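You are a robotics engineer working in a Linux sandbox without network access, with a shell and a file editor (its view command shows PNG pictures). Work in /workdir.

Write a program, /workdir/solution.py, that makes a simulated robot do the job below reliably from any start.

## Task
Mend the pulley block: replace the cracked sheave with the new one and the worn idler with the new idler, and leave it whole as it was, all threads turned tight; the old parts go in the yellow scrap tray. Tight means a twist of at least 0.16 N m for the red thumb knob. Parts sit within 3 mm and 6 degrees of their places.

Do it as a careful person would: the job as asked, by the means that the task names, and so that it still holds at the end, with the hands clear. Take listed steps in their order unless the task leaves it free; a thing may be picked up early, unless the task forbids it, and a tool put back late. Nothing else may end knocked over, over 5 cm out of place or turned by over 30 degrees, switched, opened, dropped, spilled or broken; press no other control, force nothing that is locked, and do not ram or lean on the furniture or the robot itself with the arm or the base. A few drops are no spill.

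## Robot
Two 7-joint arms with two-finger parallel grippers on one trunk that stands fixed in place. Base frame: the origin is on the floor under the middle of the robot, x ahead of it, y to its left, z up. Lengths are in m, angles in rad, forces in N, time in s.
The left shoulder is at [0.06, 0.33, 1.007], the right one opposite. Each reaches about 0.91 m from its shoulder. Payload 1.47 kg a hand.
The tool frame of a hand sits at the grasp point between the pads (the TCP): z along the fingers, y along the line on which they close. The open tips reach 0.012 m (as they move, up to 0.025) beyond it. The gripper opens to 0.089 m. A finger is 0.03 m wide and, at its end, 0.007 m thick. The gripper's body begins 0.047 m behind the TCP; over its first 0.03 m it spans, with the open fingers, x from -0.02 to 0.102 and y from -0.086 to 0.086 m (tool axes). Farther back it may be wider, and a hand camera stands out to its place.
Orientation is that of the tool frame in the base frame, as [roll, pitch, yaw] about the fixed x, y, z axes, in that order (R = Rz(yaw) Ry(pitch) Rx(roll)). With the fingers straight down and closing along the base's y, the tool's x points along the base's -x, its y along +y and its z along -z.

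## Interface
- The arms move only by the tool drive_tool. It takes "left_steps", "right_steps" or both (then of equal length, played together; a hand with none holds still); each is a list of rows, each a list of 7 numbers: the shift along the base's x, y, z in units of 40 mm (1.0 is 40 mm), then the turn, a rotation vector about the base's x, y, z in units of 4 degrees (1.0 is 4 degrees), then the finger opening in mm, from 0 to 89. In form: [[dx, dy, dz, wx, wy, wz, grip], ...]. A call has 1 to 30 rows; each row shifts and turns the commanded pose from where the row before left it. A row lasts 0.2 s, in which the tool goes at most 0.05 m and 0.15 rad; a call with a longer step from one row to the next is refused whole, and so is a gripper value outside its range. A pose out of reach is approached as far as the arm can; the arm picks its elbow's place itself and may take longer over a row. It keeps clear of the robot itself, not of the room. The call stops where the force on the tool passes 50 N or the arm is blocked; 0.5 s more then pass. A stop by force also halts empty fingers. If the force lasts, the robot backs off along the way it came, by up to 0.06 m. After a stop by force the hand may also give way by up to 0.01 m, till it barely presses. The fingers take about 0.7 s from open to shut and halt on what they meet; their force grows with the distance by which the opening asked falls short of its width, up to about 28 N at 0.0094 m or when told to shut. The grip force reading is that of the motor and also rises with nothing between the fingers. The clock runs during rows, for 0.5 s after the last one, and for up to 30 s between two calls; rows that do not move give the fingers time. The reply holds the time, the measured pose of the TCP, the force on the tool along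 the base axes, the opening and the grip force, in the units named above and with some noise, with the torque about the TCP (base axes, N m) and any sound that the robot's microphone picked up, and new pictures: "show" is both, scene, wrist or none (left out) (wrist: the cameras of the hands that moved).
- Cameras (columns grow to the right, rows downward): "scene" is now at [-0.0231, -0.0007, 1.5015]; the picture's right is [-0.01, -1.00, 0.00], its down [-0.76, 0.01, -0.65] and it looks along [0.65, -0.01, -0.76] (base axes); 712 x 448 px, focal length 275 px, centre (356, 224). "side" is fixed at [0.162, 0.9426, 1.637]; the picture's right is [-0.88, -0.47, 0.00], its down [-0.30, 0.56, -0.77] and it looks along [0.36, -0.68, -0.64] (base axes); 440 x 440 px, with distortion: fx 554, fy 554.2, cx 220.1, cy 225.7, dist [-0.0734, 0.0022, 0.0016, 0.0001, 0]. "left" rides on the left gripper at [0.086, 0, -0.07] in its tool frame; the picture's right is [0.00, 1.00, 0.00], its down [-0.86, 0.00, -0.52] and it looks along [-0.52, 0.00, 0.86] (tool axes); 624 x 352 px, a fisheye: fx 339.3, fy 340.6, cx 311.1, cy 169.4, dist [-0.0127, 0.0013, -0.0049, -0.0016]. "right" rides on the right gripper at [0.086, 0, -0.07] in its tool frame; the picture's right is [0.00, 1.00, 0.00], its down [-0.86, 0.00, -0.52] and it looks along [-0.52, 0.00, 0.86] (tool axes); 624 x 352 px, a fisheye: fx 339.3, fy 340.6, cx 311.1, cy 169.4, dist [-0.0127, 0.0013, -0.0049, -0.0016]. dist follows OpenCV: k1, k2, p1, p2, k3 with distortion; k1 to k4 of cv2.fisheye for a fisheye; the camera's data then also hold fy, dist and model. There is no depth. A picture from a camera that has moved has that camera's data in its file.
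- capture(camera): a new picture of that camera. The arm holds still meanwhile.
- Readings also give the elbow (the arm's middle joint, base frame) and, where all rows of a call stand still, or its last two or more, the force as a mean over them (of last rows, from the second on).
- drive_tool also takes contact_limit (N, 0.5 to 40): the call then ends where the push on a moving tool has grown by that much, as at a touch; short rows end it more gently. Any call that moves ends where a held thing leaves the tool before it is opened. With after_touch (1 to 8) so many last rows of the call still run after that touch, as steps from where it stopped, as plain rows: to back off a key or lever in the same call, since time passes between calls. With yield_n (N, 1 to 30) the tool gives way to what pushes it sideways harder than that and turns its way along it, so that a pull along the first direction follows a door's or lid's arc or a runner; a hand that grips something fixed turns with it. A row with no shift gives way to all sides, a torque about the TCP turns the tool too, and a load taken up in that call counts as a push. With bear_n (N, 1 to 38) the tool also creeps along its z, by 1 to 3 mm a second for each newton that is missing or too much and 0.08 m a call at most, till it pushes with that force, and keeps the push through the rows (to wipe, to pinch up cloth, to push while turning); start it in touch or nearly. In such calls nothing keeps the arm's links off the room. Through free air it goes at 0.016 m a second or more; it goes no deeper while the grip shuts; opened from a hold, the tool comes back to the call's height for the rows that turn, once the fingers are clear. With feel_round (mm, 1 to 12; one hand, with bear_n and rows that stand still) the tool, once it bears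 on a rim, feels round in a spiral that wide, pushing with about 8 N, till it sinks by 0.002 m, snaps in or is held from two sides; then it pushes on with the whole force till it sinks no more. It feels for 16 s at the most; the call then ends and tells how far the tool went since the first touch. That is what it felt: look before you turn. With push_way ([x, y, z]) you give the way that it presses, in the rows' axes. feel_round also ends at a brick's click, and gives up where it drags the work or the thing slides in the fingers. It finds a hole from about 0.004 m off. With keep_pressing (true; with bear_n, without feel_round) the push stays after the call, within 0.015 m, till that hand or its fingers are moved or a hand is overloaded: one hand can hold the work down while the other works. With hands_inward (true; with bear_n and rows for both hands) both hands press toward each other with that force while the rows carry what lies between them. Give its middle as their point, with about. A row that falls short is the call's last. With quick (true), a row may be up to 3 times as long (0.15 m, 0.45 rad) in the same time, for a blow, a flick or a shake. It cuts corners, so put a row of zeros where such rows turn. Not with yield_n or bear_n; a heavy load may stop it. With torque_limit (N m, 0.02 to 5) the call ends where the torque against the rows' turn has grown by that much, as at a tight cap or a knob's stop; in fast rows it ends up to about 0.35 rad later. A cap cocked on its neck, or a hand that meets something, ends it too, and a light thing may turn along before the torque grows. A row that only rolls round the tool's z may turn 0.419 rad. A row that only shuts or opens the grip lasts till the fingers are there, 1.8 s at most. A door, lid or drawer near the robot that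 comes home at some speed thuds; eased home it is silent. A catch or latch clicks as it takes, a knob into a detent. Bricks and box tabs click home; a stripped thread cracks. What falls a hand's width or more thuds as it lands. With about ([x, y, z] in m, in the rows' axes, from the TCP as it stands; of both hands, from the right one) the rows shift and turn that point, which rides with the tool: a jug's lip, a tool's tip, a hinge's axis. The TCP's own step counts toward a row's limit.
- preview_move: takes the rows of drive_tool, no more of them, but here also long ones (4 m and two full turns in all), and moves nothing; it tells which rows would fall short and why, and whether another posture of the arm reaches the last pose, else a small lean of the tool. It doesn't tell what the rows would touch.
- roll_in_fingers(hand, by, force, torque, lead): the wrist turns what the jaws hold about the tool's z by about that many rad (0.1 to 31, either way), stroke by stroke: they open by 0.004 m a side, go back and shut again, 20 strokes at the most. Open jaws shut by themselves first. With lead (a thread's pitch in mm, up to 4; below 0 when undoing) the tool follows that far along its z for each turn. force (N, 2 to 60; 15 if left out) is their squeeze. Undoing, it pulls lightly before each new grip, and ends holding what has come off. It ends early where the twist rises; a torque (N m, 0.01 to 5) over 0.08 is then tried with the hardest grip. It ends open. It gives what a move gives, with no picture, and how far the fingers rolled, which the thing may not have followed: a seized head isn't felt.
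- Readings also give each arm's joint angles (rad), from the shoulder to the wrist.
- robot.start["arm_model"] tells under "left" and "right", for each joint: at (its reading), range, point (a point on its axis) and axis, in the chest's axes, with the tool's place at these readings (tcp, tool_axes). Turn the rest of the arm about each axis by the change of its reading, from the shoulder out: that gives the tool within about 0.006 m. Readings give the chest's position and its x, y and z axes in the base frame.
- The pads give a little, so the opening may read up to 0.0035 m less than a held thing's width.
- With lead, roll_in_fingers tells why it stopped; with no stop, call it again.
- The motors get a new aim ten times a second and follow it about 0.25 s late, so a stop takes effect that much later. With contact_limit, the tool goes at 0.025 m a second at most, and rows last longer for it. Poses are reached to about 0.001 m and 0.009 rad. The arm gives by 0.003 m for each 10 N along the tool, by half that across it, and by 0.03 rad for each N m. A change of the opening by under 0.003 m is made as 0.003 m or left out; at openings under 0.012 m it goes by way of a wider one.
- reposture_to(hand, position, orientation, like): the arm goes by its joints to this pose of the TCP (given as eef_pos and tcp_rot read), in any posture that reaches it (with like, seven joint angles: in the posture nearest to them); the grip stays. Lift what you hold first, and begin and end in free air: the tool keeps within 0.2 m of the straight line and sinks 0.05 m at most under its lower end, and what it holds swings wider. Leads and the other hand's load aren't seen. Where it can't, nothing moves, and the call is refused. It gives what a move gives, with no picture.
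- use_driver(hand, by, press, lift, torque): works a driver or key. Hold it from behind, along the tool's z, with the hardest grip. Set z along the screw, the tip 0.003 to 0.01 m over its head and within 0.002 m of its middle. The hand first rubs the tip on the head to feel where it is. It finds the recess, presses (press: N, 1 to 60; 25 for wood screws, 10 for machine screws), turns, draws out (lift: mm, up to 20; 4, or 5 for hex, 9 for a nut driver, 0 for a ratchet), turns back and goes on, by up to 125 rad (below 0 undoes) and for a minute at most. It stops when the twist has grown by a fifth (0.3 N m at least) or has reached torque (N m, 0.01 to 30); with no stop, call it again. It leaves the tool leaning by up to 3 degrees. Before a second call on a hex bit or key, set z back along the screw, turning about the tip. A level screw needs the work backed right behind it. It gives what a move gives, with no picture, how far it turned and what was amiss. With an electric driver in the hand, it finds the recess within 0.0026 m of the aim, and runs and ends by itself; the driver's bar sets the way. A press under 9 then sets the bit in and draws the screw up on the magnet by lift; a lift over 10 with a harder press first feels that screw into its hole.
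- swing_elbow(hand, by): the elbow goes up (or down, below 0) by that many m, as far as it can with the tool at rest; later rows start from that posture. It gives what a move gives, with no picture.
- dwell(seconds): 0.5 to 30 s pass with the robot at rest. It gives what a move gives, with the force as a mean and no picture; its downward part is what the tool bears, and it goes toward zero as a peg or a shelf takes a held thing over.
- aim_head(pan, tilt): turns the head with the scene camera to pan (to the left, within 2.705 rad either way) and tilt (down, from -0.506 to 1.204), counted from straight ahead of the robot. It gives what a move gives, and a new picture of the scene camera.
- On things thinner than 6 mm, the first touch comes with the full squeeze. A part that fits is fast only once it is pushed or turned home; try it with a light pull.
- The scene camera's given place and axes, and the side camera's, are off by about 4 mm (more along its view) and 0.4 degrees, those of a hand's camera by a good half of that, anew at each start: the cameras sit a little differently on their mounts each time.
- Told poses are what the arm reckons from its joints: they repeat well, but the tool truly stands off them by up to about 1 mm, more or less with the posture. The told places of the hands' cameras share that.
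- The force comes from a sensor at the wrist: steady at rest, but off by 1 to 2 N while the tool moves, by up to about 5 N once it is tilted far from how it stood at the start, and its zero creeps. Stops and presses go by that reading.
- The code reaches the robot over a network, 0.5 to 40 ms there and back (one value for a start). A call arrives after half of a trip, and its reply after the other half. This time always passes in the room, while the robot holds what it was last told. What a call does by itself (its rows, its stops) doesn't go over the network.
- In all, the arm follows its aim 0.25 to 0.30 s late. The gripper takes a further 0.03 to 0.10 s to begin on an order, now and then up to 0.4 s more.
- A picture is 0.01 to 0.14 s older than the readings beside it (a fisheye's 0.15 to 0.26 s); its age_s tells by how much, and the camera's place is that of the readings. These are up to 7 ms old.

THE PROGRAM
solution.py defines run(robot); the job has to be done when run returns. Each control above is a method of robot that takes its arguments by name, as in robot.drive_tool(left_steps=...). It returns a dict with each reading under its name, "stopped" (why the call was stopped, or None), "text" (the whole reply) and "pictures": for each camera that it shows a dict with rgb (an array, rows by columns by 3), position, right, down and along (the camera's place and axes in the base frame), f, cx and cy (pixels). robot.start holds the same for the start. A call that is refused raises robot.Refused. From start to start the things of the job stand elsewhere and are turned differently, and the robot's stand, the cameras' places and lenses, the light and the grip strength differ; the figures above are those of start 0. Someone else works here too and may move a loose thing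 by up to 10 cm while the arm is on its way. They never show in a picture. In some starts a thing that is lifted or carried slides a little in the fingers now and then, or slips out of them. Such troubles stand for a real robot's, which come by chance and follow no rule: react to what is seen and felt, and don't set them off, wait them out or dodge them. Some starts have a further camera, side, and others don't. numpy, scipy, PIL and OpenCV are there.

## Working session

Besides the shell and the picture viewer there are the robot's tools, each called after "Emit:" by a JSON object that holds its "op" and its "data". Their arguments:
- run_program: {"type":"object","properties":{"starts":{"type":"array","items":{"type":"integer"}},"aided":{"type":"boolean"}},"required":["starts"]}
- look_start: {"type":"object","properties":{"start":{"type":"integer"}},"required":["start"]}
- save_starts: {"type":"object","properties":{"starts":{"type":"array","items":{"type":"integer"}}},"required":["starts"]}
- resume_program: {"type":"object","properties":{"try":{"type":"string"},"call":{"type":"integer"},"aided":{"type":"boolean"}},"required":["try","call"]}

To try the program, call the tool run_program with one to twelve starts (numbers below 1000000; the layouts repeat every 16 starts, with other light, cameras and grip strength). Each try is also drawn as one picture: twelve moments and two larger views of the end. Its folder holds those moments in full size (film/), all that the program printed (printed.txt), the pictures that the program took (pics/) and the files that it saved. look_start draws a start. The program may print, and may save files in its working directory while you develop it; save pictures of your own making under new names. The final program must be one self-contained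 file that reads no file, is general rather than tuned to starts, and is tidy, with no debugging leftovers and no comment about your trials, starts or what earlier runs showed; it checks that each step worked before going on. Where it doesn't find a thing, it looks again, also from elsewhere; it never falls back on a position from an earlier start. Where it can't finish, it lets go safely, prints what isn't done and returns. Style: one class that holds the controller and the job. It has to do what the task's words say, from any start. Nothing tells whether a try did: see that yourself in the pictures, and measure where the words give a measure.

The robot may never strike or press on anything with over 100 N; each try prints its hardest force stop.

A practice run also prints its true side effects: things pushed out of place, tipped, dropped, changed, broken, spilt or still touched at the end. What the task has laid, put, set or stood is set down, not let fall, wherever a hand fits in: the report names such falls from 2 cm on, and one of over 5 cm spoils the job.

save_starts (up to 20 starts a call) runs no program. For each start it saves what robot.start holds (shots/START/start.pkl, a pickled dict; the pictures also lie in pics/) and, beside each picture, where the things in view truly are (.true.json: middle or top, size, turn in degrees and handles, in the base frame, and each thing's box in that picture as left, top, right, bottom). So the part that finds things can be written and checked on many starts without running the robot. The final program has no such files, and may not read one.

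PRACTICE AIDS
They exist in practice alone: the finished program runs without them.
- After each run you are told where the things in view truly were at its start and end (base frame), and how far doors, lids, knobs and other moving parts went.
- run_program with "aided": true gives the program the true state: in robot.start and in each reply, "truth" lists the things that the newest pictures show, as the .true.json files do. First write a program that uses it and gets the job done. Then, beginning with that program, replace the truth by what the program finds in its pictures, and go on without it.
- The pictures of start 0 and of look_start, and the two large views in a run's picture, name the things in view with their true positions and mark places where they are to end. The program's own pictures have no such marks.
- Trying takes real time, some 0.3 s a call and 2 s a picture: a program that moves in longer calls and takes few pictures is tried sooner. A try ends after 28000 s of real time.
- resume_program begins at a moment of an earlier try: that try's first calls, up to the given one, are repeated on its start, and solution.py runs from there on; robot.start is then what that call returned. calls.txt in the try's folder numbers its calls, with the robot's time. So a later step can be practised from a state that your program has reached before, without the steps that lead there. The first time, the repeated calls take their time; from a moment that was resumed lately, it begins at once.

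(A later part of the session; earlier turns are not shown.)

View /workdir/pics/m_scene.png

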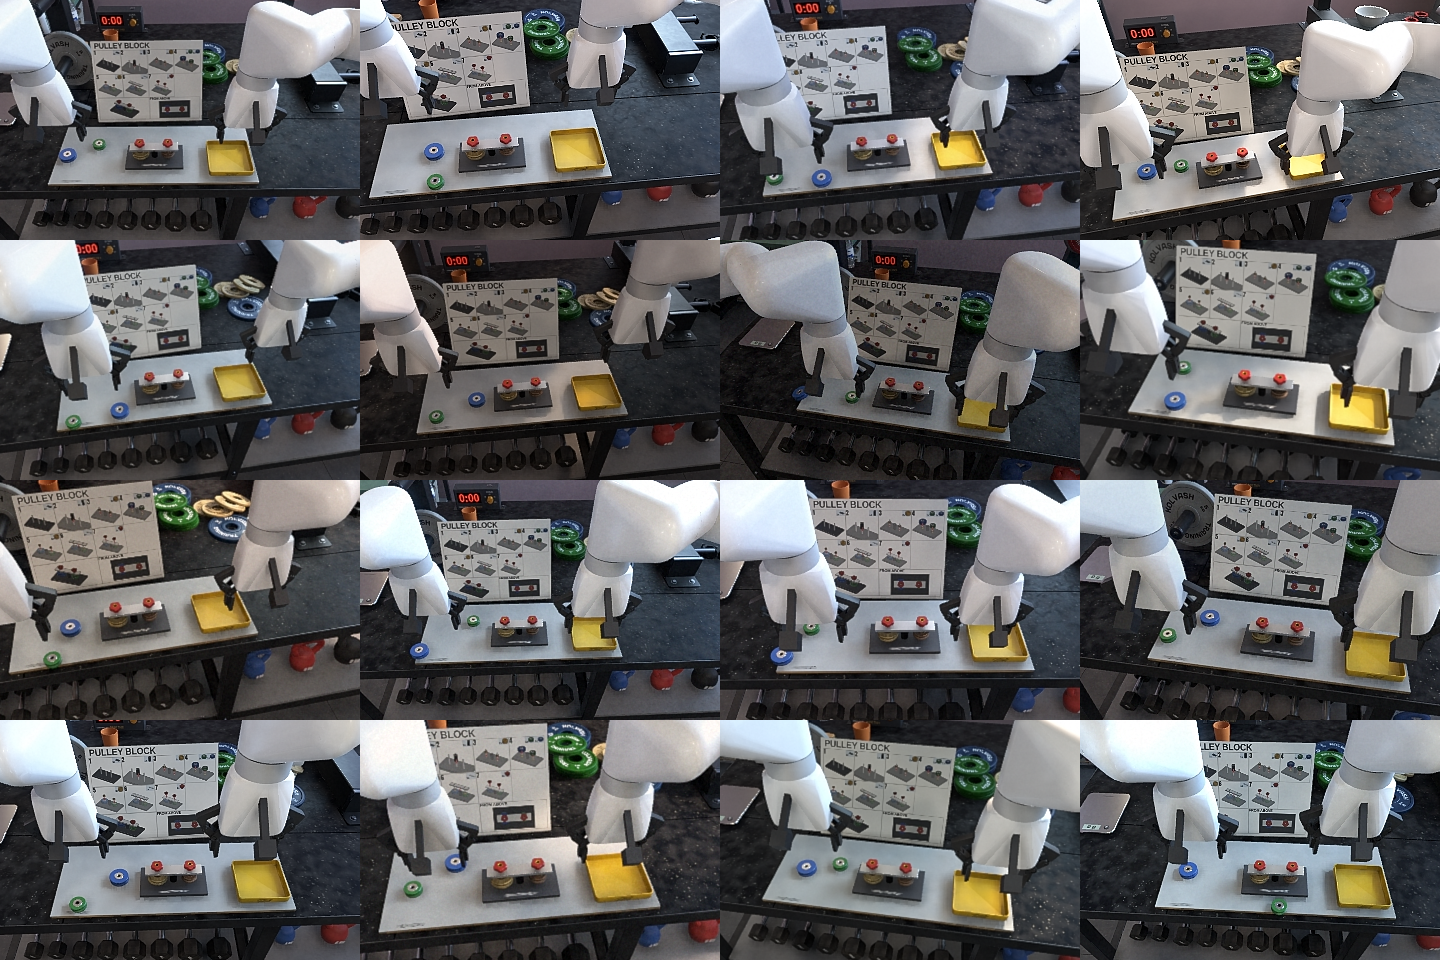

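View /workdir/pics/z.png

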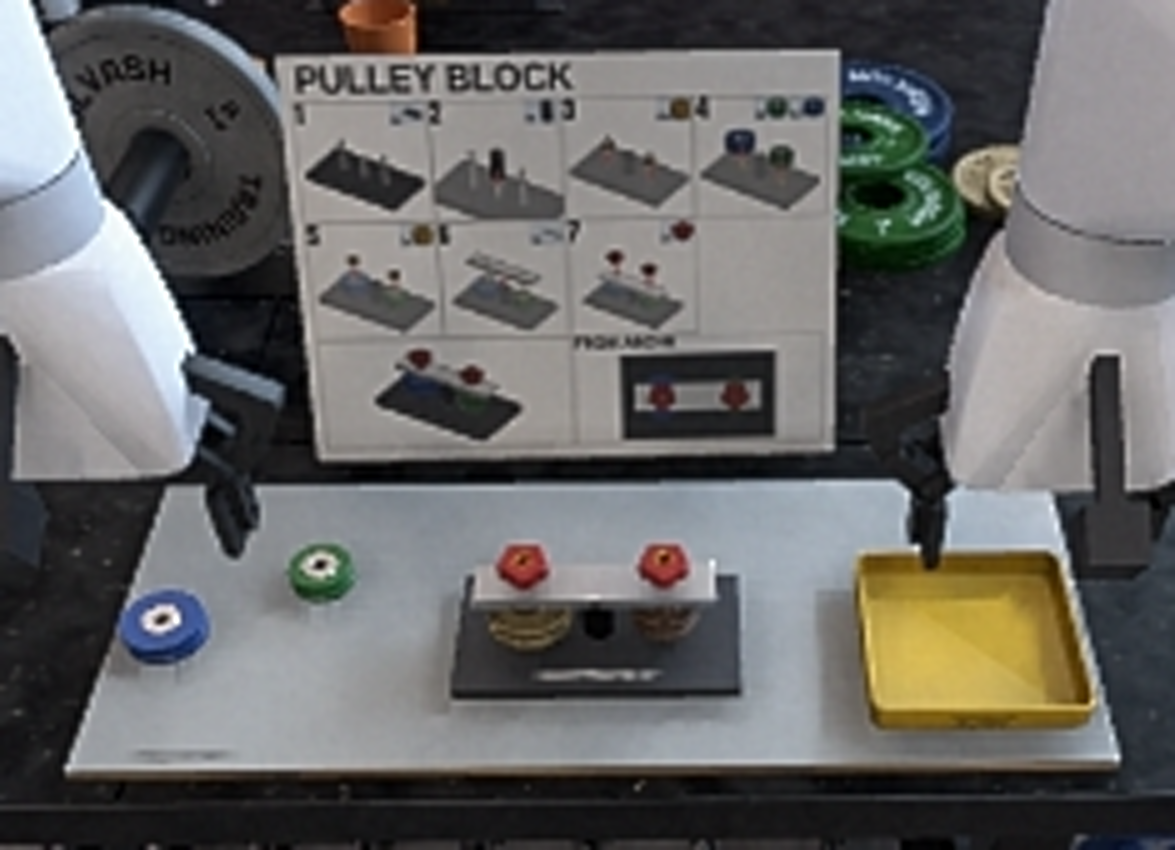

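```bash
mkdir -p /workdir/dev && cd /workdir
cat > dev/lib.py <<'EOF'
import numpy as np, cv2, pickle, json
from scipy.spatial.transform import Rotation as Rot

def down(yaw):
    return Rot.from_euler('z', yaw).as_matrix() @ np.diag([-1., 1., -1.])

class C:
    def __init__(s, robot):
        s.r = robot; s.st = dict(robot.start); s.n = 0
        s.grip = {h: min(89., s.st[h+'_grip_width']*1000) for h in ('left','right')}
    def upd(s, rep, tag=''):
        s.st.update(rep); s.last = rep
        return rep
    def pos(s,h): return np.array(s.st[h+'_eef_pos'])
    def rot(s,h): return Rot.from_euler('xyz', s.st[h+'_tcp_rot']).as_matrix()
    def say(s,h,tag=''):
        st=s.st
        print(tag,'t',st['time'],'pos',st[h+'_eef_pos'],'rot',st[h+'_tcp_rot'],'F',st[h+'_force'],'T',st[h+'_ft_torque'],'w',st[h+'_grip_width'],'gf',st[h+'_grasp_force'],'j7',st[h+'_joint angles'][6],'stop',st['stopped'])
    def move(s,h,p=None,R=None,grip=None,step=0.04,turn=0.14,**kw):
        p0,R0=s.pos(h),s.rot(h)
        p=p0 if p is None else np.array(p,float); R=R0 if R is None else R
        if grip is not None: s.grip[h]=grip
        d=p-p0; w=Rot.from_matrix(R@R0.T).as_rotvec()
        n=int(max(1,np.ceil(np.linalg.norm(d)/step),np.ceil(np.linalg.norm(w)/turn)))
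        row=[*map(float,d/n/0.04),*map(float,np.degrees(w)/n/4),float(s.grip[h])]
        while n>0:
            k=min(n,30); n-=k
            rep=s.upd(s.r.drive_tool(**{h+'_steps':[row]*k},**kw))
            if rep['stopped']: break
        return rep
    def rows(s,h,rows,**kw):
        s.grip[h]=rows[-1][6]
        return s.upd(s.r.drive_tool(**{h+'_steps':rows},**kw))
    def jaw(s,h,mm):
        return s.rows(h,[[0,0,0,0,0,0,float(mm)]])
    def snap(s,cam,tag):
        rep=s.upd(s.r.capture(camera=cam))
        pic=rep['pictures'][cam]
        d={k:v for k,v in s.st.items() if k not in('pictures',)}
        d['pic']=pic
        pickle.dump(d,open(f'snap_{s.n:03d}_{tag}.pkl','wb')); s.n+=1
        return pic
    def truth(s,name):
        return [t for t in s.r.start['truth'] if t['name']==name]
EOF
cat > dev/e1.py <<'EOF'
def run(robot):
    c=C(robot)
    print(type(robot.start['truth']), str(robot.start['truth'])[:300])
    bx,by=0.52,0.07
    h='left'
    c.move('right',[0.35,-0.35,1.05]); c.say('right')
    print(c.last['text'])
    c.move(h,[bx,by,0.95],down(0)); c.say(h); c.snap(h,'a')
    print(c.last.keys())
    c.move(h,[bx,by+0.047,0.89],down(0)); c.say(h); c.snap(h,'b')
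    c.move(h,[bx,by+0.047,0.89],down(np.pi/2)); c.say(h); c.snap(h,'c')
    c.move(h,[bx,by-0.047,0.89],down(np.pi/2)); c.say(h); c.snap(h,'d')
    c.move(h,[bx,by+0.047,0.93],down(np.pi/2))
    c.move(h,[0.549,0.248,0.93],down(np.pi/2))
    c.move(h,[0.549,0.248,0.84],down(np.pi/2)); c.say(h); c.snap(h,'e')
    # finger tip reach versus opening
    c.move(h,[0.63,0.33,0.86],down(np.pi/2))
    for g in (89,70,58,46,34,20,10,0):
        c.jaw(h,g); c.say(h,'jaw')
        c.move(h,[0.63,0.33,0.805]); 
        c.move(h,[0.63,0.33,0.775],step=0.001,contact_limit=3); c.say(h,f'touch{g}')
        if g==89: print(c.last['text'])
        c.upd(robot.dwell(seconds=0.5)); c.say(h,'  dwell')
        c.move(h,[0.63,0.33,0.81])
        if g in (46,20,0): c.snap(h,f'g{g}')
    # read the card
    c.move(h,[0.5,0.2,1.0],down(0),grip=89)
    R=Rot.from_euler('y',-0.6).as_matrix()@down(0)
    c.move(h,[0.62,by+0.02,1.0],R); c.say(h); c.snap(h,'card')
EOF
cat dev/lib.py dev/e1.py > solution.py
```

```text
(no output)
```

Emit:
{"op": "run_program", "data": {"starts": [1], "aided": true}}

```text
start 1: the program ran to its end; ended at 74 s after 60 calls; force stops 0; side effects: none; picture: runs/002_start1/film.png
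truly, at the start (base frame, m): new sheave middle [0.549, 0.248, 0.781], turned -125.0 degrees; new idler middle [0.437, 0.234, 0.781], turned 47.0 degrees; cable keeper middle [0.52, 0.07, 0.806], turned -90.0 degrees; cover bar middle [0.52, 0.07, 0.83], turned -90.0 degrees; red thumb knob middle [0.52, 0.117, 0.845], turned -90.0 degrees; red thumb knob middle [0.52, 0.023, 0.845], turned -90.0 degrees; cracked sheave middle [0.52, 0.117, 0.806], turned -90.0 degrees; worn idler middle [0.52, 0.023, 0.806], turned -90.0 degrees; scrap top [0.51, -0.19, 0.776], turned -90.0 degrees; yellow scrap tray middle [0.51, -0.19, 0.784], turned -90.0 degrees; pulley bracket middle [0.52, 0.07, 0.809], turned -90.0 degrees; pulley board middle [0.55, 0.07, 0.766], turned -90.0 degrees
truly, at the end (base frame, m): new sheave middle [0.549, 0.248, 0.781], turned -125.0 degrees; new idler middle [0.437, 0.234, 0.781], turned 47.0 degrees; cable keeper middle [0.52, 0.07, 0.806], turned -90.0 degrees; cover bar middle [0.52, 0.07, 0.83], turned -90.0 degrees; red thumb knob middle [0.52, 0.117, 0.845], turned -90.0 degrees; red thumb knob middle [0.52, 0.023, 0.845], turned -90.0 degrees; cracked sheave middle [0.52, 0.117, 0.806], turned -90.0 degrees; worn idler middle [0.52, 0.023, 0.806], turned -90.0 degrees; scrap top [0.51, -0.19, 0.776], turned -90.0 degrees; pulley bracket middle [0.52, 0.07, 0.809], turned -90.0 degrees; pulley board middle [0.55, 0.07, 0.766], turned -90.0 degrees; pulley block leaflet middle [0.821, 0.149, 0.893], turned -87.0 degrees; yellow scrap tray middle [0.51, -0.19, 0.784], turned -90.0 degrees
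truly, parts that move: check scale tare button slides from 0 (shut) to 2 (open) mm: -0 at the start, -0 to -0 on the way, -0 at the end
1 j7 -1.782 stop None
jaw t 44.9 pos [0.6296, 0.3295, 0.81] rot [-3.14, -0.002, -1.573] F [-0.1, 0.1, -0.1] T [-0.03, -0.02, 0.0] w 0.034 gf 0.2 j7 -1.77 stop None
touch34 t 48.6 pos [0.6308, 0.3301, 0.7967] rot [-3.142, 0.0, -1.573] F [0.2, 0.2, 0.7] T [-0.02, -0.01, -0.01] w 0.034 gf 0.0 j7 -1.777 stop stopped in row 12 (left hand): the force on the tool changed by as much as was asked; the commanded pose now lies on the row's line, as far along as the tool got
  dwell t 49.6 pos [0.6301, 0.3301, 0.7966] rot [-3.14, -0.002, -1.573] F [0.1, 0.3, 0.2] T [-0.05, 0.0, -0.01] w 0.034 gf 0.0 j7 -1.777 stop None
jaw t 51.3 pos [0.63, 0.3303, 0.81] rot [-3.14, -0.002, -1.573] F [0.0, 0.2, 0.1] T [-0.04, -0.02, 0.0] w 0.02 gf 0.1 j7 -1.768 stop None
touch20 t 54.8 pos [0.6303, 0.3299, 0.7973] rot [-3.14, 0.0, -1.573] F [0.1, 0.2, 0.7] T [-0.02, 0.0, 0.0] w 0.02 gf 0.1 j7 -1.773 stop stopped in row 11 (left hand): the force on the tool changed by as much as was asked; the commanded pose now lies on the row's line, as far along as the tool got
  dwell t 55.8 pos [0.6303, 0.3299, 0.7973] rot [-3.14, -0.002, -1.573] F [0.2, 0.2, 0.2] T [-0.04, 0.01, 0.0] w 0.02 gf 0.2 j7 -1.773 stop None
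jaw t 57.5 pos [0.6296, 0.3298, 0.8099] rot [-3.14, 0.0, -1.574] F [-0.1, 0.1, 0.0] T [-0.02, -0.02, -0.01] w 0.01 gf 0.0 j7 -1.765 stop None
touch10 t 60.8 pos [0.6307, 0.3306, 0.7971] rot [-3.14, 0.0, -1.574] F [0.0, 0.2, 0.4] T [-0.03, 0.01, 0.0] w 0.01 gf 0.0 j7 -1.772 stop stopped in row 10 (left hand): the force on the tool changed by as much as was asked; the commanded pose now lies on the row's line, as far along as the tool got
  dwell t 61.9 pos [0.6308, 0.3306, 0.7972] rot [-3.14, 0.0, -1.574] F [0.1, 0.2, 0.0] T [-0.03, 0.01, 0.0] w 0.01 gf 0.0 j7 -1.772 stop None
jaw t 63.6 pos [0.6296, 0.3294, 0.8092] rot [-3.14, 0.0, -1.574] F [0.3, 0.3, 0.0] T [-0.04, 0.02, -0.01] w 0.0 gf 22.6 j7 -1.761 stop None
touch0 t 67.3 pos [0.6301, 0.3304, 0.7964] rot [-3.14, 0.0, -1.574] F [-0.2, 0.1, 0.5] T [-0.03, -0.02, 0.0] w 0.0 gf 22.7 j7 -1.768 stop stopped in row 12 (left hand): the force on the tool changed by as much as was asked; the commanded pose now lies on the row's line, as far along as the tool got
  dwell t 68.4 pos [0.6301, 0.3304, 0.7964] rot [-3.14, 0.0, -1.574] F [-0.1, 0.2, 0.2] T [-0.03, -0.02, 0.0] w 0.0 gf 22.6 j7 -1.77 stop None
 t 73.8 pos [0.6201, 0.0894, 0.9999] rot [-3.14, 0.6, -3.138] F [0.6, -0.1, -0.4] T [0.05, 0.05, 0.0] w 0.0888 gf 0.1 j7 -2.311 stop None
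```

```bash
cd /workdir && ls runs/002_start1 runs/002_start1/pics && cat runs/002_start1/printed.txt | cut -c1-260 | head -75
```

```text
runs/002_start1:
calls.txt
film
film.png
pics
printed.txt
snap_000_a.pkl
snap_001_b.pkl
snap_002_c.pkl
snap_003_d.pkl
snap_004_e.pkl
snap_005_g46.pkl
snap_006_g20.pkl
snap_007_g0.pkl
snap_008_card.pkl
solution.py

runs/002_start1/pics:
000_left.json
000_left.png
000_right.json
000_right.png
000_scene.json
000_scene.png
000_side.json
000_side.png
003_left.json
003_left.png
005_left.json
005_left.png
008_left.json
008_left.png
010_left.json
010_left.png
015_left.json
015_left.png
041_left.json
041_left.png
054_left.json
054_left.png
067_left.json
067_left.png
071_left.json
071_left.png
<class 'list'> [{'name': 'new sheave', 'centre': [0.549, 0.248, 0.781], 'size': [0.058, 0.058, 0.018], 'yaw': -125.0, 'tilt': 0, 'foot_top_z': [0.772, 0.79]}, {'name': 'new idler', 'centre': [0.437, 0.234, 0.781], 'size': [0.046, 0.046, 0.018], 'yaw': 47.0, 't
 t 1.8 pos [0.3498, -0.3501, 1.0501] rot [3.138, 0.005, -3.138] F [-0.2, -0.2, 0.1] T [0.04, -0.02, 0.0] w 0.0888 gf 0.1 j7 -2.553 stop None
time: 1.8
left_eef_pos: [0.414, 0.2067, 1.0935]
left_tcp_rot: [-3.141, 0.0, 3.142]
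left_force: [-0.1, 0.1, -0.1]
left_ft_torque: [-0.01, -0.03, -0.01]
left_grip_width: 0.0888
left_grasp_force: 0.1
left_joint angles: [0.651, -0.36, -0.255, 2.025, -0.089, 1.466, -2.721]
left_elbow: [0.0239, 0.3739, 1.2989]
right_eef_pos: [0.3498, -0.3501, 1.0501]
right_tcp_rot: [3.138, 0.005, -3.138]
right_force: [-0.2, -0.2, 0.1]
right_ft_torque: [0.04, -0.02, 0.0]
right_grip_width: 0.0888
right_grasp_force: 0.1
right_joint angles: [1.08, -1.002, -0.702, 2.328, -0.578, 1.662, -2.553]
right_elbow: [-0.0161, -0.5449, 1.1992]
right joints allow a turn about the tool's z of: [6.283, -1.396]
chest position: [0.0002, -0.0, 1.007]
chest axes: [[1.0, 0.0, 0.0], [0.0, 1.0, 0.0], [0.0, 0.0, 1.0]]
head pan, tilt: [-0.105, 0.955]
 t 3.5 pos [0.5203, 0.069, 0.951] rot [3.14, 0.0, 3.142] F [0.1, 0.0, 0.5] T [-0.01, -0.01, 0.0] w 0.0888 gf 0.0 j7 -2.658 stop None
dict_keys(['stopped', 'text', 'taken', 'truth', 'pictures'])
 t 4.5 pos [0.5199, 0.117, 0.8891] rot [-3.14, 0.0, 3.14] F [0.0, -0.2, 0.3] T [0.02, -0.01, 0.0] w 0.0888 gf 0.0 j7 -2.752 stop None
 t 7.5 pos [0.5198, 0.1175, 0.8898] rot [3.14, 0.0, -1.569] F [0.0, 0.1, 0.0] T [-0.02, -0.01, -0.01] w 0.0888 gf 0.1 j7 -1.213 stop None
 t 8.7 pos [0.521, 0.0237, 0.8907] rot [3.14, 0.002, -1.571] F [0.3, 0.2, 0.3] T [-0.03, 0.01, -0.01] w 0.0888 gf 0.0 j7 -1.07 stop None
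 t 12.5 pos [0.5497, 0.2488, 0.84] rot [-3.141, 0.007, -1.569] F [-0.1, 0.1, 0.2] T [-0.01, -0.02, -0.01] w 0.0888 gf 0.1 j7 -1.531 stop None
jaw t 14.6 pos [0.6296, 0.3299, 0.8605] rot [3.142, -0.002, -1.573] F [-0.1, 0.1, 0.0] T [-0.02, -0.02, 0.0] w 0.0888 gf 0.0 j7 -1.747 stop None
touch89 t 20.8 pos [0.6299, 0.3292, 0.7841] rot [3.142, -0.002, -1.573] F [0.0, 0.0, 0.5] T [0.0, 0.0, 0.0] w 0.0888 gf 0.1 j7 -1.799 stop stopped in row 23 (left hand): the force on the tool changed by as much as was asked; the commanded pose now lies on the 
time: 20.8
left_eef_pos: [0.6299, 0.3292, 0.7841]
left_tcp_rot: [3.142, -0.002, -1.573]
left_force: [0.0, 0.0, 0.5]
left_ft_torque: [0.0, 0.0, 0.0]
left_grip_width: 0.0888
left_grasp_force: 0.1
left_joint angles: [0.387, 0.62, -0.438, 1.801, 0.353, 0.799, -1.799]
left_elbow: [0.2619, 0.2719, 1.2179]
right_eef_pos: [0.3499, -0.35, 1.05]
right_tcp_rot: [3.14, 0.003, -3.14]
right_force: [0.1, -0.5, 0.0]
right_ft_torque: [0.07, 0.01, 0.0]
right_grip_width: 0.0888
right_grasp_force: 0.1
right_joint angles: [1.082, -0.998, -0.702, 2.328, -0.576, 1.662, -2.553]
right_elbow: [-0.0149, -0.5441, 1.2001]
left joints allow a turn about the tool's z of: [2.094, -5.236]
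chest position: [0.0002, -0.0, 1.007]
chest axes: [[1.0, 0.0, 0.0], [0.0, 1.0, 0.0], [0.0, 0.0, 1.0]]
head pan, tilt: [-0.105, 0.955]
stopped in row 23 (left hand): the force on the tool changed by as much as was asked; the commanded pose now lies on the row's line, as far along as the tool got
  dwell t 21.9 pos [0.6301, 0.3292, 0.7841] rot [3.142, -0.002, -1.573] F [0.0, 0.2, 0.3] T [-0.03, 0.0, 0.0] w 0.0888 gf 0.0 j7 -1.801 stop None
jaw t 23.6 pos [0.6298, 0.3309, 0.8098] rot [3.142, -0.002, -1.573] F [0.2, 0.1, 0.1] T [-0.02, 0.02, -0.01] w 0.07 gf 0.0 j7 -1.784 stop None
touch70 t 28.5 pos [0.6301, 0.3296, 0.7907] rot [3.142, 0.0, -1.573] F [0.3, 0.2, 0.7] T [-0.02, 0.01, -0.01] w 0.07 gf 0.0 j7 -1.791 stop stopped in row 18 (left hand): the force on the tool changed by as much as was asked; the commanded pose now lies on the 
  dwell t 29.5 pos [0.6301, 0.3296, 0.7907] rot [3.142, -0.002, -1.573] F [0.2, 0.3, 0.6] T [-0.04, 0.0, -0.01] w 0.07 gf 0.0 j7 -1.791 stop None
jaw t 31.2 pos [0.6294, 0.3303, 0.8099] rot [3.142, -0.002, -1.573] F [0.2, 0.0, -0.2] T [-0.01, 0.02, 0.0] w 0.058 gf 0.0 j7 -1.778 stop None
touch58 t 35.4 pos [0.6309, 0.3298, 0.7934] rot [3.142, 0.0, -1.573] F [0.5, 0.2, 0.8] T [-0.02, 0.05, -0.01] w 0.058 gf 0.0 j7 -1.784 stop stopped in row 15 (left hand): the force on the tool changed by as much as was asked; the commanded pose now lies on the
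  dwell t 36.5 pos [0.6309, 0.3298, 0.7934] rot [3.142, 0.0, -1.573] F [0.2, 0.2, 0.6] T [-0.04, 0.01, 0.0] w 0.058 gf 0.0 j7 -1.785 stop None
jaw t 38.2 pos [0.6294, 0.3296, 0.8096] rot [-3.14, -0.002, -1.573] F [0.2, 0.2, -0.1] T [-0.03, 0.02, 0.0] w 0.046 gf 0.0 j7 -1.773 stop None
touch46 t 42.1 pos [0.6305, 0.3304, 0.7952] rot [-3.142, 0.0, -1.573] F [0.1, 0.3, 0.7] T [-0.04, 0.0, 0.0] w 0.046 gf 0.1 j7 -1.782 stop stopped in row 13 (left hand): the force on the tool changed by as much as was asked; the commanded pose now lies on the r
  dwell t 43.1 pos [0.6305, 0.3304, 0.7952] rot [-3.142, 0.0, -1.573] F [0.2, 0.2, 0.5] T [-0.02, 0.0, -0.01] w 0.046 gf 0.1 j7 -1.782 stop None
jaw t 44.9 pos [0.6296, 0.3295, 0.81] rot [-3.14, -0.002, -1.573] F [-0.1, 0.1, -0.1] T [-0.03, -0.02, 0.0] w 0.034 gf 0.2 j7 -1.77 stop None
touch34 t 48.6 pos [0.6308, 0.3301, 0.7967] rot [-3.142, 0.0, -1.573] F [0.2, 0.2, 0.7] T [-0.02, -0.01, -0.01] w 0.034 gf 0.0 j7 -1.777 stop stopped in row 12 (left hand): the force on the tool changed by as much as was asked; the commanded pose now lies on t
  dwell t 49.6 pos [0.6301, 0.3301, 0.7966] rot [-3.14, -0.002, -1.573] F [0.1, 0.3, 0.2] T [-0.05, 0.0, -0.01] w 0.034 gf 0.0 j7 -1.777 stop None
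jaw t 51.3 pos [0.63, 0.3303, 0.81] rot [-3.14, -0.002, -1.573] F [0.0, 0.2, 0.1] T [-0.04, -0.02, 0.0] w 0.02 gf 0.1 j7 -1.768 stop None
touch20 t 54.8 pos [0.6303, 0.3299, 0.7973] rot [-3.14, 0.0, -1.573] F [0.1, 0.2, 0.7] T [-0.02, 0.0, 0.0] w 0.02 gf 0.1 j7 -1.773 stop stopped in row 11 (left hand): the force on the tool changed by as much as was asked; the commanded pose now lies on the row
  dwell t 55.8 pos [0.6303, 0.3299, 0.7973] rot [-3.14, -0.002, -1.573] F [0.2, 0.2, 0.2] T [-0.04, 0.01, 0.0] w 0.02 gf 0.2 j7 -1.773 stop None
jaw t 57.5 pos [0.6296, 0.3298, 0.8099] rot [-3.14, 0.0, -1.574] F [-0.1, 0.1, 0.0] T [-0.02, -0.02, -0.01] w 0.01 gf 0.0 j7 -1.765 stop None
touch10 t 60.8 pos [0.6307, 0.3306, 0.7971] rot [-3.14, 0.0, -1.574] F [0.0, 0.2, 0.4] T [-0.03, 0.01, 0.0] w 0.01 gf 0.0 j7 -1.772 stop stopped in row 10 (left hand): the force on the tool changed by as much as was asked; the commanded pose now lies on the ro
  dwell t 61.9 pos [0.6308, 0.3306, 0.7972] rot [-3.14, 0.0, -1.574] F [0.1, 0.2, 0.0] T [-0.03, 0.01, 0.0] w 0.01 gf 0.0 j7 -1.772 stop None
jaw t 63.6 pos [0.6296, 0.3294, 0.8092] rot [-3.14, 0.0, -1.574] F [0.3, 0.3, 0.0] T [-0.04, 0.02, -0.01] w 0.0 gf 22.6 j7 -1.761 stop None
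touch0 t 67.3 pos [0.6301, 0.3304, 0.7964] rot [-3.14, 0.0, -1.574] F [-0.2, 0.1, 0.5] T [-0.03, -0.02, 0.0] w 0.0 gf 22.7 j7 -1.768 stop stopped in row 12 (left hand): the force on the tool changed by as much as was asked; the commanded pose now lies on the r
  dwell t 68.4 pos [0.6301, 0.3304, 0.7964] rot [-3.14, 0.0, -1.574] F [-0.1, 0.2, 0.2] T [-0.03, -0.02, 0.0] w 0.0 gf 22.6 j7 -1.77 stop None
```

```bash
cd /workdir && cat > dev/mont.py <<'EOF'
import sys,cv2,numpy as np
# usage: mont.py out cols scale files...
out,cols,sc=sys.argv[1],int(sys.argv[2]),float(sys.argv[3])
ims=[]
for f in sys.argv[4:]:
    im=cv2.imread(f); im=cv2.resize(im,None,fx=sc,fy=sc,interpolation=cv2.INTER_CUBIC if sc>1 else cv2.INTER_AREA)
    cv2.putText(im,'/'.join(f.split('/')[-3:]).replace('/pics',''),(4,14),0,0.45,(0,255,255),1); ims.append(im)
H=max(i.shape[0] for i in ims);W=max(i.shape[1] for i in ims)
ims=[cv2.copyMakeBorder(i,0,H-i.shape[0],0,W-i.shape[1],0) for i in ims]
while len(ims)%cols: ims.append(np.zeros_like(ims[0]))
cv2.imwrite(out,np.vstack([np.hstack(ims[r:r+cols]) for r in range(0,len(ims),cols)]))
EOF
P=runs/002_start1/pics; python3 dev/mont.py pics/m.png 2 1.25 $P/003_left.png $P/005_left.png $P/008_left.png $P/015_left.png $P/054_left.png $P/071_left.png
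```

```text
(no output)
```

View /workdir/pics/m.png

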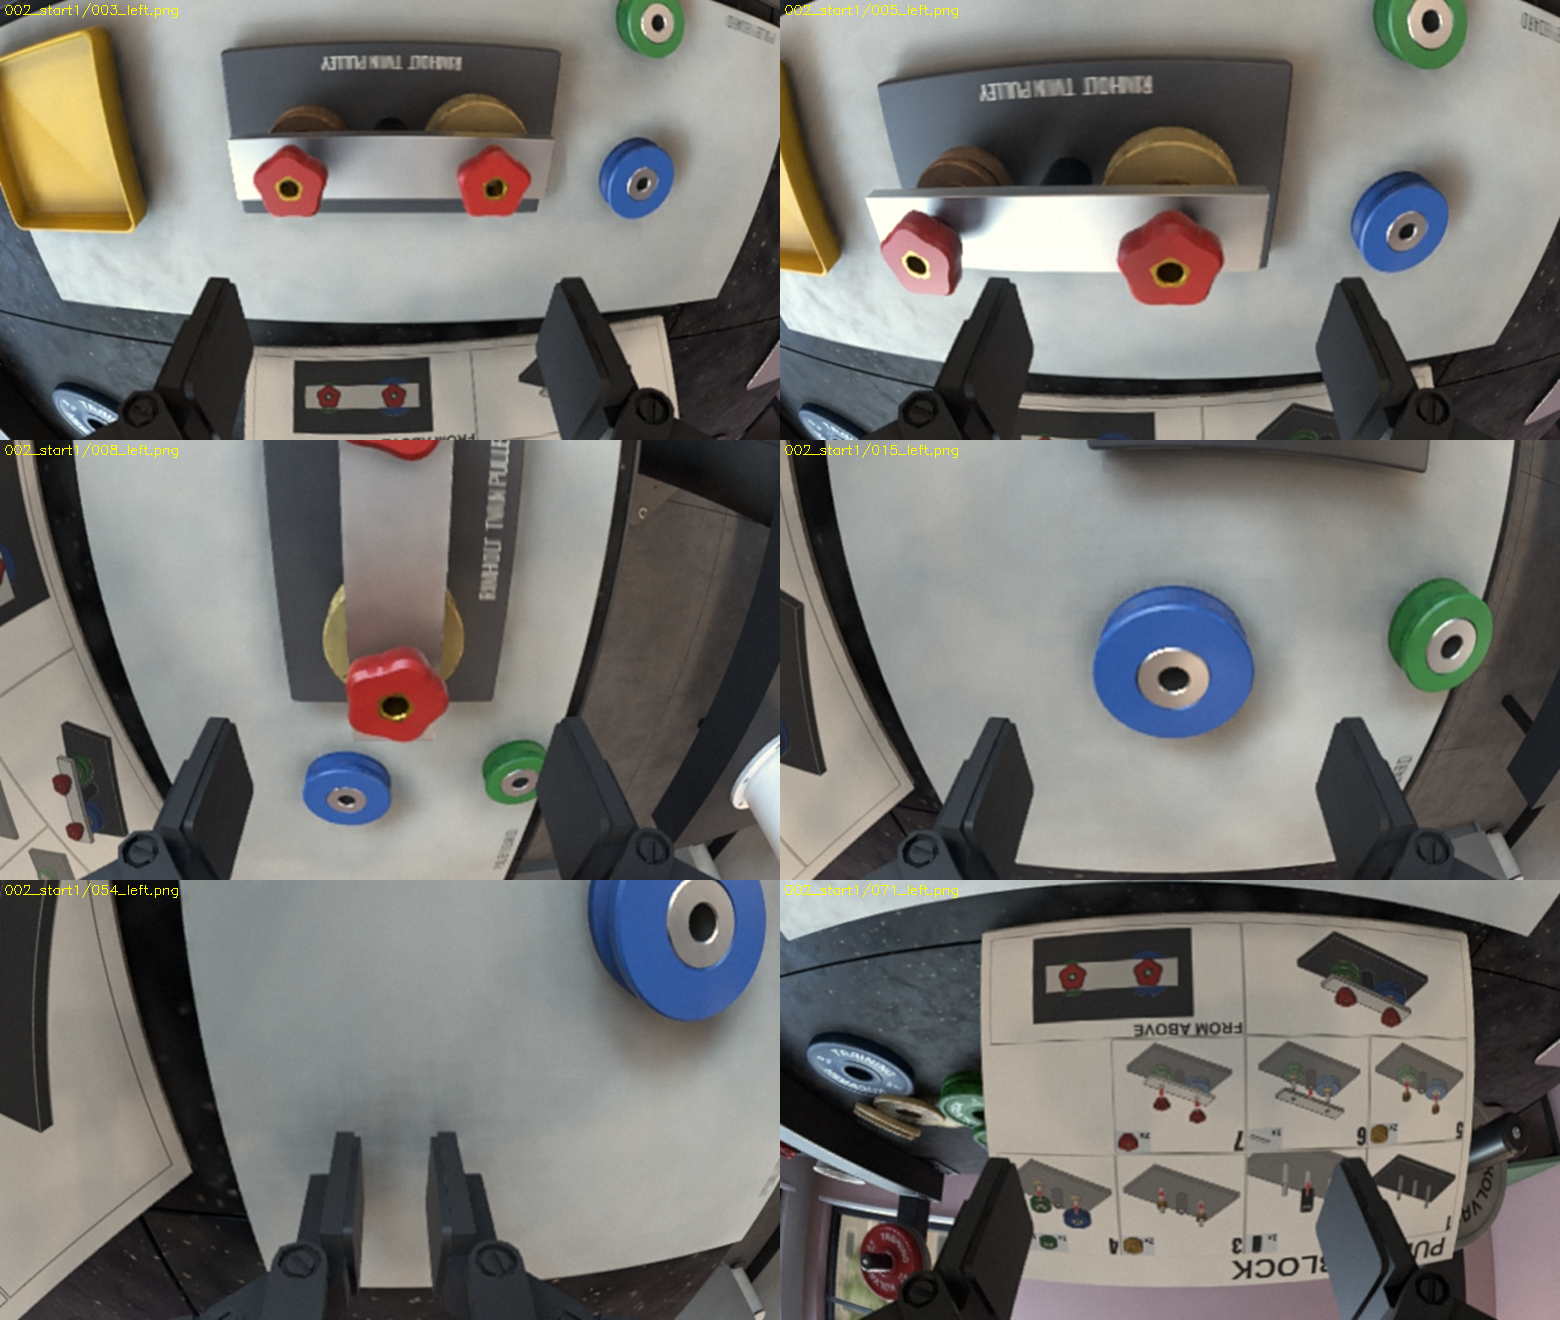

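```bash
cd /workdir
cat > dev/lib.py <<'EOF'
import numpy as np, cv2, pickle, json
from scipy.spatial.transform import Rotation as Rot

def down(yaw):
    return Rot.from_euler('z', yaw).as_matrix() @ np.diag([-1., 1., -1.])
def tip(w): return np.interp(w,[0,10,20,34,46,58,70,89],[24.4,25.1,25.3,24.7,23.2,21.4,18.7,12.1])/1000

class C:
    def __init__(s, robot):
        s.r = robot; s.st = dict(robot.start); s.n = 0
        s.grip = {h: min(89., s.st[h+'_grip_width']*1000) for h in ('left','right')}
        s.cmd={}
        for h in ('left','right'): s.sync(h)
    def sync(s,h): s.cmd[h]=(s.pos(h),s.rot(h))
    def upd(s, rep, tag=''):
        s.st.update(rep); s.last = rep
        return rep
    def pos(s,h): return np.array(s.st[h+'_eef_pos'])
    def rot(s,h): return Rot.from_euler('xyz', s.st[h+'_tcp_rot']).as_matrix()
    def extra(s):
        return ' | '.join(l for l in s.last['text'].split('\n') if not l.startswith(('left_','right_','time','chest','head','left joints','right joints')))
    def say(s,h,tag=''):
        st=s.st
        print(tag,'t',st['time'],'p',st[h+'_eef_pos'],'r',st[h+'_tcp_rot'],'F',st[h+'_force'],'T',st[h+'_ft_torque'],'w',st[h+'_grip_width'],'gf',st[h+'_grasp_force'],'j7',st[h+'_joint angles'][6],s.extra())
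    def move(s,h,p=None,R=None,grip=None,step=0.04,turn=0.14,**kw):
        p0,R0=s.cmd[h]
        p=p0 if p is None else np.array(p,float); R=R0 if R is None else R
        if grip is not None: s.grip[h]=grip
        d=p-p0; w=Rot.from_matrix(R@R0.T).as_rotvec()
        n=int(max(1,np.ceil(np.linalg.norm(d)/step),np.ceil(np.linalg.norm(w)/turn)))
        row=[*map(float,d/n/0.04),*map(float,np.degrees(w)/n/4),float(s.grip[h])]
        s.cmd[h]=(p,R)
        while n>0:
            k=min(n,30); n-=k
            rep=s.upd(s.r.drive_tool(**{h+'_steps':[row]*k},**kw))
            if rep['stopped']:
                u=d/max(1e-9,np.linalg.norm(d))
                s.cmd[h]=(p0+u*((s.pos(h)-p0)@u),R if np.linalg.norm(w)<0.02 else s.rot(h)); break
        return rep
    def z(s,h,z,**kw):
        p=s.cmd[h][0].copy(); p[2]=z
        return s.move(h,p,**kw)
    def rows(s,h,rows,**kw):
        s.grip[h]=rows[-1][6]
        return s.upd(s.r.drive_tool(**{h+'_steps':rows},**kw))
    def jaw(s,h,mm):
        return s.rows(h,[[0,0,0,0,0,0,float(mm)]])
    def snap(s,cam,tag):
        rep=s.upd(s.r.capture(camera=cam))
        pic=rep['pictures'][cam]
        d={k:v for k,v in s.st.items() if k not in('pictures',)}
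        d['pic']=pic
        pickle.dump(d,open(f'snap_{s.n:03d}_{tag}.pkl','wb')); s.n+=1
        return pic
    def truth(s,name):
        return [t for t in s.st['truth'] if t['name']==name]
    def tr(s,*names):
        for t in s.st['truth']:
            if t['name'] in names: print('   TRUTH',t['name'],t['centre'],t['yaw'],t['tilt'],t['foot_top_z'])
EOF
cat > dev/e2.py <<'EOF'
def run(robot):
    c=C(robot)
    bx,by=0.52,0.07
    h='left'
    c.move('right',[0.35,-0.35,1.05])
    print(c.last.get('taken'))
    for k,(py,park) in enumerate(((by+0.047,(0.63,0.30)),(by-0.047,(0.63,0.37)))):
        c.move(h,[bx,py,0.92],down(np.pi/2),grip=50); c.say(h)
        c.z(h,0.863,step=0.01); c.say(h)
        c.jaw(h,25); c.say(h,'grip')
        c.snap(h,'knobheld'); print(c.last.get('taken')); c.tr('red thumb knob')
        for i in range(6):
            c.upd(robot.roll_in_fingers(hand=h,by=-2*np.pi if k==0 else -31,lead=-1.25,force=20)); c.say(h,'roll')
            print({k:v for k,v in c.last.items() if not k.startswith(('left','right','text','chest','head','truth'))})
            c.sync(h)
            c.snap(h,'roll'); c.tr('red thumb knob')
            if c.st[h+'_grasp_force']>5: break
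        c.grip[h]=25
        c.z(h,0.92,step=0.01); c.say(h,'lift'); c.snap(h,'lift'); c.tr('red thumb knob')
        c.move(h,[*park,0.92],down(np.pi/2))
        c.z(h,0.82)
        c.z(h,0.79,step=0.002,contact_limit=3); c.say(h,'down')
        c.jaw(h,50); c.z(h,0.86); c.snap(h,'parked'); c.tr('red thumb knob'); c.z(h,0.92)
    c.move(h,[bx,by,0.92],down(0)); c.snap(h,'bar')
EOF
cat dev/lib.py dev/e2.py > solution.py
```

```text
(no output)
```

Emit:
{"op": "run_program", "data": {"starts": [1], "aided": true}}

```text
start 1: the program ran to its end; ended at 234 s after 43 calls; force stops 0; side effects: none; picture: runs/003_start1/film.png
truly, at the start (base frame, m): new sheave middle [0.549, 0.248, 0.781], turned -125.0 degrees; new idler middle [0.437, 0.234, 0.781], turned 47.0 degrees; cable keeper middle [0.52, 0.07, 0.806], turned -90.0 degrees; cover bar middle [0.52, 0.07, 0.83], turned -90.0 degrees; red thumb knob middle [0.52, 0.117, 0.845], turned -90.0 degrees; red thumb knob middle [0.52, 0.023, 0.845], turned -90.0 degrees; cracked sheave middle [0.52, 0.117, 0.806], turned -90.0 degrees; worn idler middle [0.52, 0.023, 0.806], turned -90.0 degrees; scrap top [0.51, -0.19, 0.776], turned -90.0 degrees; yellow scrap tray middle [0.51, -0.19, 0.784], turned -90.0 degrees; pulley bracket middle [0.52, 0.07, 0.809], turned -90.0 degrees; pulley board middle [0.55, 0.07, 0.766], turned -90.0 degrees
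truly, at the end (base frame, m): new sheave middle [0.549, 0.248, 0.781], turned -125.0 degrees; new idler middle [0.437, 0.234, 0.781], turned 47.0 degrees; cable keeper middle [0.52, 0.07, 0.806], turned -90.0 degrees; cover bar middle [0.52, 0.07, 0.83], turned -90.0 degrees; red thumb knob middle [0.594, 0.239, 0.782], turned 24.0 degrees; red thumb knob middle [0.52, 0.023, 0.845], turned -90.0 degrees; cracked sheave middle [0.52, 0.117, 0.806], turned -90.0 degrees; worn idler middle [0.52, 0.023, 0.806], turned -90.0 degrees; scrap top [0.51, -0.19, 0.776], turned -90.0 degrees; yellow scrap tray middle [0.51, -0.19, 0.784], turned -90.0 degrees; pulley bracket middle [0.52, 0.07, 0.809], turned -90.0 degrees; pulley board middle [0.55, 0.07, 0.766], turned -90.0 degrees; pulley block leaflet middle [0.821, 0.149, 0.893], turned -87.0 degrees
5198, 0.117, 0.92] r [-3.136, 0.024, 1.571] F [0.2, 0.2, -0.1] T [-0.04, 0.03, 0.0] w 0.0324 gf 28.2 j7 1.869 
   TRUTH red thumb knob [0.52, 0.117, 0.901] -90.0 1 [0.89, 0.912]
   TRUTH red thumb knob [0.52, 0.023, 0.845] -90.0 0 [0.835, 0.856]
down t 214.3 p [0.5943, 0.239, 0.815] r [-3.128, 0.004, -2.627] F [0.0, 0.6, 0.8] T [-0.06, 0.01, -0.01] w 0.0324 gf 28.0 j7 3.06 stopped in row 5 (left hand): the force on the tool changed by as much as was asked; the commanded pose now lies on the row's line, as far along as the tool got
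   TRUTH red thumb knob [0.595, 0.228, 0.786] 23.0 47 [0.763, 0.809]
   TRUTH red thumb knob [0.52, 0.023, 0.845] -90.0 0 [0.835, 0.856]
 t 218.0 p [0.5924, 0.2361, 0.92] r [-3.128, 0.005, -2.625] F [0.1, 0.4, 0.4] T [-0.06, 0.01, -0.01] w 0.0496 gf 0.0 j7 3.061 left hand out of reach, approached as far as the arm can: row 1 (row 1: joint 7 at its end (1 is at the shoulder); short by 0.034 m and 0.0 rad)
 t 219.7 p [0.5925, 0.2354, 0.8628] r [-3.128, 0.001, -2.627] F [0.0, 0.4, 0.5] T [-0.06, 0.0, 0.0] w 0.0496 gf 0.0 j7 3.063 
grip t 220.7 p [0.5925, 0.2353, 0.8629] r [-3.128, 0.003, -2.627] F [-0.1, 0.3, 0.6] T [-0.05, -0.02, 0.0] w 0.0248 gf 0.1 j7 3.063 

   TRUTH red thumb knob [0.595, 0.228, 0.786] 23.0 47 [0.763, 0.809]
   TRUTH red thumb knob [0.52, 0.023, 0.845] -90.0 0 [0.835, 0.856]
roll t 223.1 p [0.5925, 0.2353, 0.8629] r [-3.128, 0.003, -2.627] F [0.1, 0.4, 0.6] T [-0.06, 0.01, 0.0] w 0.0 gf 22.4 j7 3.063 fingers rolled: 0.0 | strokes: 0 | stopped: the jaws are shut, and hold nothing
{'stopped': 'the jaws are shut, and hold nothing', 'time': 223.1, 'fingers rolled': 0.0, 'strokes': 0, 'pictures': {}}
   TRUTH red thumb knob [0.595, 0.228, 0.786] 23.0 47 [0.763, 0.809]
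   TRUTH red thumb knob [0.52, 0.023, 0.845] -90.0 0 [0.835, 0.856]
lift t 224.9 p [0.5921, 0.2359, 0.9195] r [-3.128, 0.001, -2.627] F [0.1, 0.3, 0.3] T [-0.05, 0.0, -0.01] w 0.0248 gf 0.0 j7 3.061 
   TRUTH red thumb knob [0.595, 0.228, 0.786] 23.0 47 [0.763, 0.809]
   TRUTH red thumb knob [0.52, 0.023, 0.845] -90.0 0 [0.835, 0.856]
down t 228.0 p [0.593, 0.2357, 0.8217] r [-3.121, 0.01, -2.625] F [0.1, 0.5, 0.3] T [-0.06, 0.02, 0.0] w 0.0248 gf 0.2 j7 3.061 stopped in row 3 (left hand): the force on the tool changed by as much as was asked; the commanded pose now lies on the row's line, as far along as the tool got
   TRUTH red thumb knob [0.594, 0.239, 0.782] 24.0 0 [0.772, 0.793]
   TRUTH red thumb knob [0.52, 0.023, 0.845] -90.0 0 [0.835, 0.856]
```

```bash
cd /workdir && cat runs/003_start1/printed.txt | grep -v "0.52, 0.023" | grep -v "^{" | cut -c1-420 | head -30; P=runs/003_start1/pics; ls $P | grep png
```

```text
None
 t 4.8 p [0.52, 0.1166, 0.9196] r [3.14, 0.002, -1.574] F [-0.2, 0.3, 0.0] T [-0.04, -0.03, -0.02] w 0.05 gf 0.1 j7 -1.161 
 t 6.6 p [0.5195, 0.1167, 0.8627] r [3.14, 0.003, -1.574] F [-0.2, 0.1, 0.1] T [-0.01, -0.04, -0.01] w 0.05 gf 0.0 j7 -1.171 
grip t 8.0 p [0.5199, 0.1168, 0.8627] r [3.14, 0.003, -1.574] F [0.1, 0.1, 0.2] T [-0.01, -0.02, -0.01] w 0.0324 gf 26.8 j7 -1.171 

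   TRUTH red thumb knob [0.52, 0.117, 0.845] -90.0 0 [0.835, 0.856]
roll t 40.3 p [0.5199, 0.1169, 0.8646] r [3.14, 0.0, 1.562] F [0.0, 0.3, 0.0] T [-0.05, 0.0, 0.0] w 0.0488 gf 0.0 j7 1.819 fingers rolled: -6.283 | strokes: 4
   TRUTH red thumb knob [0.52, 0.117, 0.846] -90.0 0 [0.836, 0.857]
roll t 73.4 p [0.5199, 0.1158, 0.8654] r [-3.14, -0.01, 1.56] F [0.1, 0.1, 0.0] T [-0.02, 0.01, 0.0] w 0.0488 gf 0.0 j7 1.834 fingers rolled: -6.283 | strokes: 3
   TRUTH red thumb knob [0.52, 0.117, 0.848] -90.0 0 [0.837, 0.858]
roll t 106.4 p [0.5203, 0.1167, 0.8665] r [-3.119, -0.011, 1.557] F [-0.2, 0.2, 0.0] T [-0.04, -0.04, -0.01] w 0.0488 gf 0.0 j7 1.824 fingers rolled: -6.283 | strokes: 3
   TRUTH red thumb knob [0.52, 0.117, 0.849] -90.0 0 [0.838, 0.859]
roll t 140.6 p [0.5201, 0.117, 0.8686] r [-3.128, -0.002, 1.567] F [0.1, 0.2, 0.4] T [-0.03, 0.01, 0.0] w 0.0488 gf 0.1 j7 1.831 fingers rolled: -6.283 | strokes: 3
   TRUTH red thumb knob [0.52, 0.117, 0.85] -90.0 0 [0.84, 0.861]
roll t 173.3 p [0.5203, 0.1168, 0.8698] r [-3.127, 0.016, 1.562] F [0.1, 0.2, 0.2] T [-0.03, 0.01, 0.0] w 0.0488 gf 0.0 j7 1.81 fingers rolled: -6.283 | strokes: 3
   TRUTH red thumb knob [0.52, 0.117, 0.851] -90.0 0 [0.841, 0.862]
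roll t 204.8 p [0.5207, 0.1169, 0.8764] r [-3.136, 0.024, 1.571] F [0.2, 0.3, 0.0] T [-0.05, 0.02, -0.01] w 0.0324 gf 27.6 j7 1.822 fingers rolled: -6.283 | strokes: 3 | stopped: it has come off its thread and is still held
   TRUTH red thumb knob [0.521, 0.117, 0.858] -90.0 1 [0.847, 0.868]
lift t 206.3 p [0.5198, 0.117, 0.92] r [-3.136, 0.024, 1.571] F [0.2, 0.2, -0.1] T [-0.04, 0.03, 0.0] w 0.0324 gf 28.2 j7 1.869 
   TRUTH red thumb knob [0.52, 0.117, 0.901] -90.0 1 [0.89, 0.912]
down t 214.3 p [0.5943, 0.239, 0.815] r [-3.128, 0.004, -2.627] F [0.0, 0.6, 0.8] T [-0.06, 0.01, -0.01] w 0.0324 gf 28.0 j7 3.06 stopped in row 5 (left hand): the force on the tool changed by as much as was asked; the commanded pose now lies on the row's line, as far along as the tool got
   TRUTH red thumb knob [0.595, 0.228, 0.786] 23.0 47 [0.763, 0.809]
 t 218.0 p [0.5924, 0.2361, 0.92] r [-3.128, 0.005, -2.625] F [0.1, 0.4, 0.4] T [-0.06, 0.01, -0.01] w 0.0496 gf 0.0 j7 3.061 left hand out of reach, approached as far as the arm can: row 1 (row 1: joint 7 at its end (1 is at the shoulder); short by 0.034 m and 0.0 rad)
 t 219.7 p [0.5925, 0.2354, 0.8628] r [-3.128, 0.001, -2.627] F [0.0, 0.4, 0.5] T [-0.06, 0.0, 0.0] w 0.0496 gf 0.0 j7 3.063 
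grip t 220.7 p [0.5925, 0.2353, 0.8629] r [-3.128, 0.003, -2.627] F [-0.1, 0.3, 0.6] T [-0.05, -0.02, 0.0] w 0.0248 gf 0.1 j7 3.063 

   TRUTH red thumb knob [0.595, 0.228, 0.786] 23.0 47 [0.763, 0.809]
roll t 223.1 p [0.5925, 0.2353, 0.8629] r [-3.128, 0.003, -2.627] F [0.1, 0.4, 0.6] T [-0.06, 0.01, 0.0] w 0.0 gf 22.4 j7 3.063 fingers rolled: 0.0 | strokes: 0 | stopped: the jaws are shut, and hold nothing
   TRUTH red thumb knob [0.595, 0.228, 0.786] 23.0 47 [0.763, 0.809]
lift t 224.9 p [0.5921, 0.2359, 0.9195] r [-3.128, 0.001, -2.627] F [0.1, 0.3, 0.3] T [-0.05, 0.0, -0.01] w 0.0248 gf 0.0 j7 3.061 
000_left.png
000_right.png
000_scene.png
000_side.png
006_left.png
009_left.png
012_left.png
015_left.png
018_left.png
021_left.png
024_left.png
026_left.png
033_left.png
038_left.png
040_left.png
042_left.png
049_left.png
052_left.png
```

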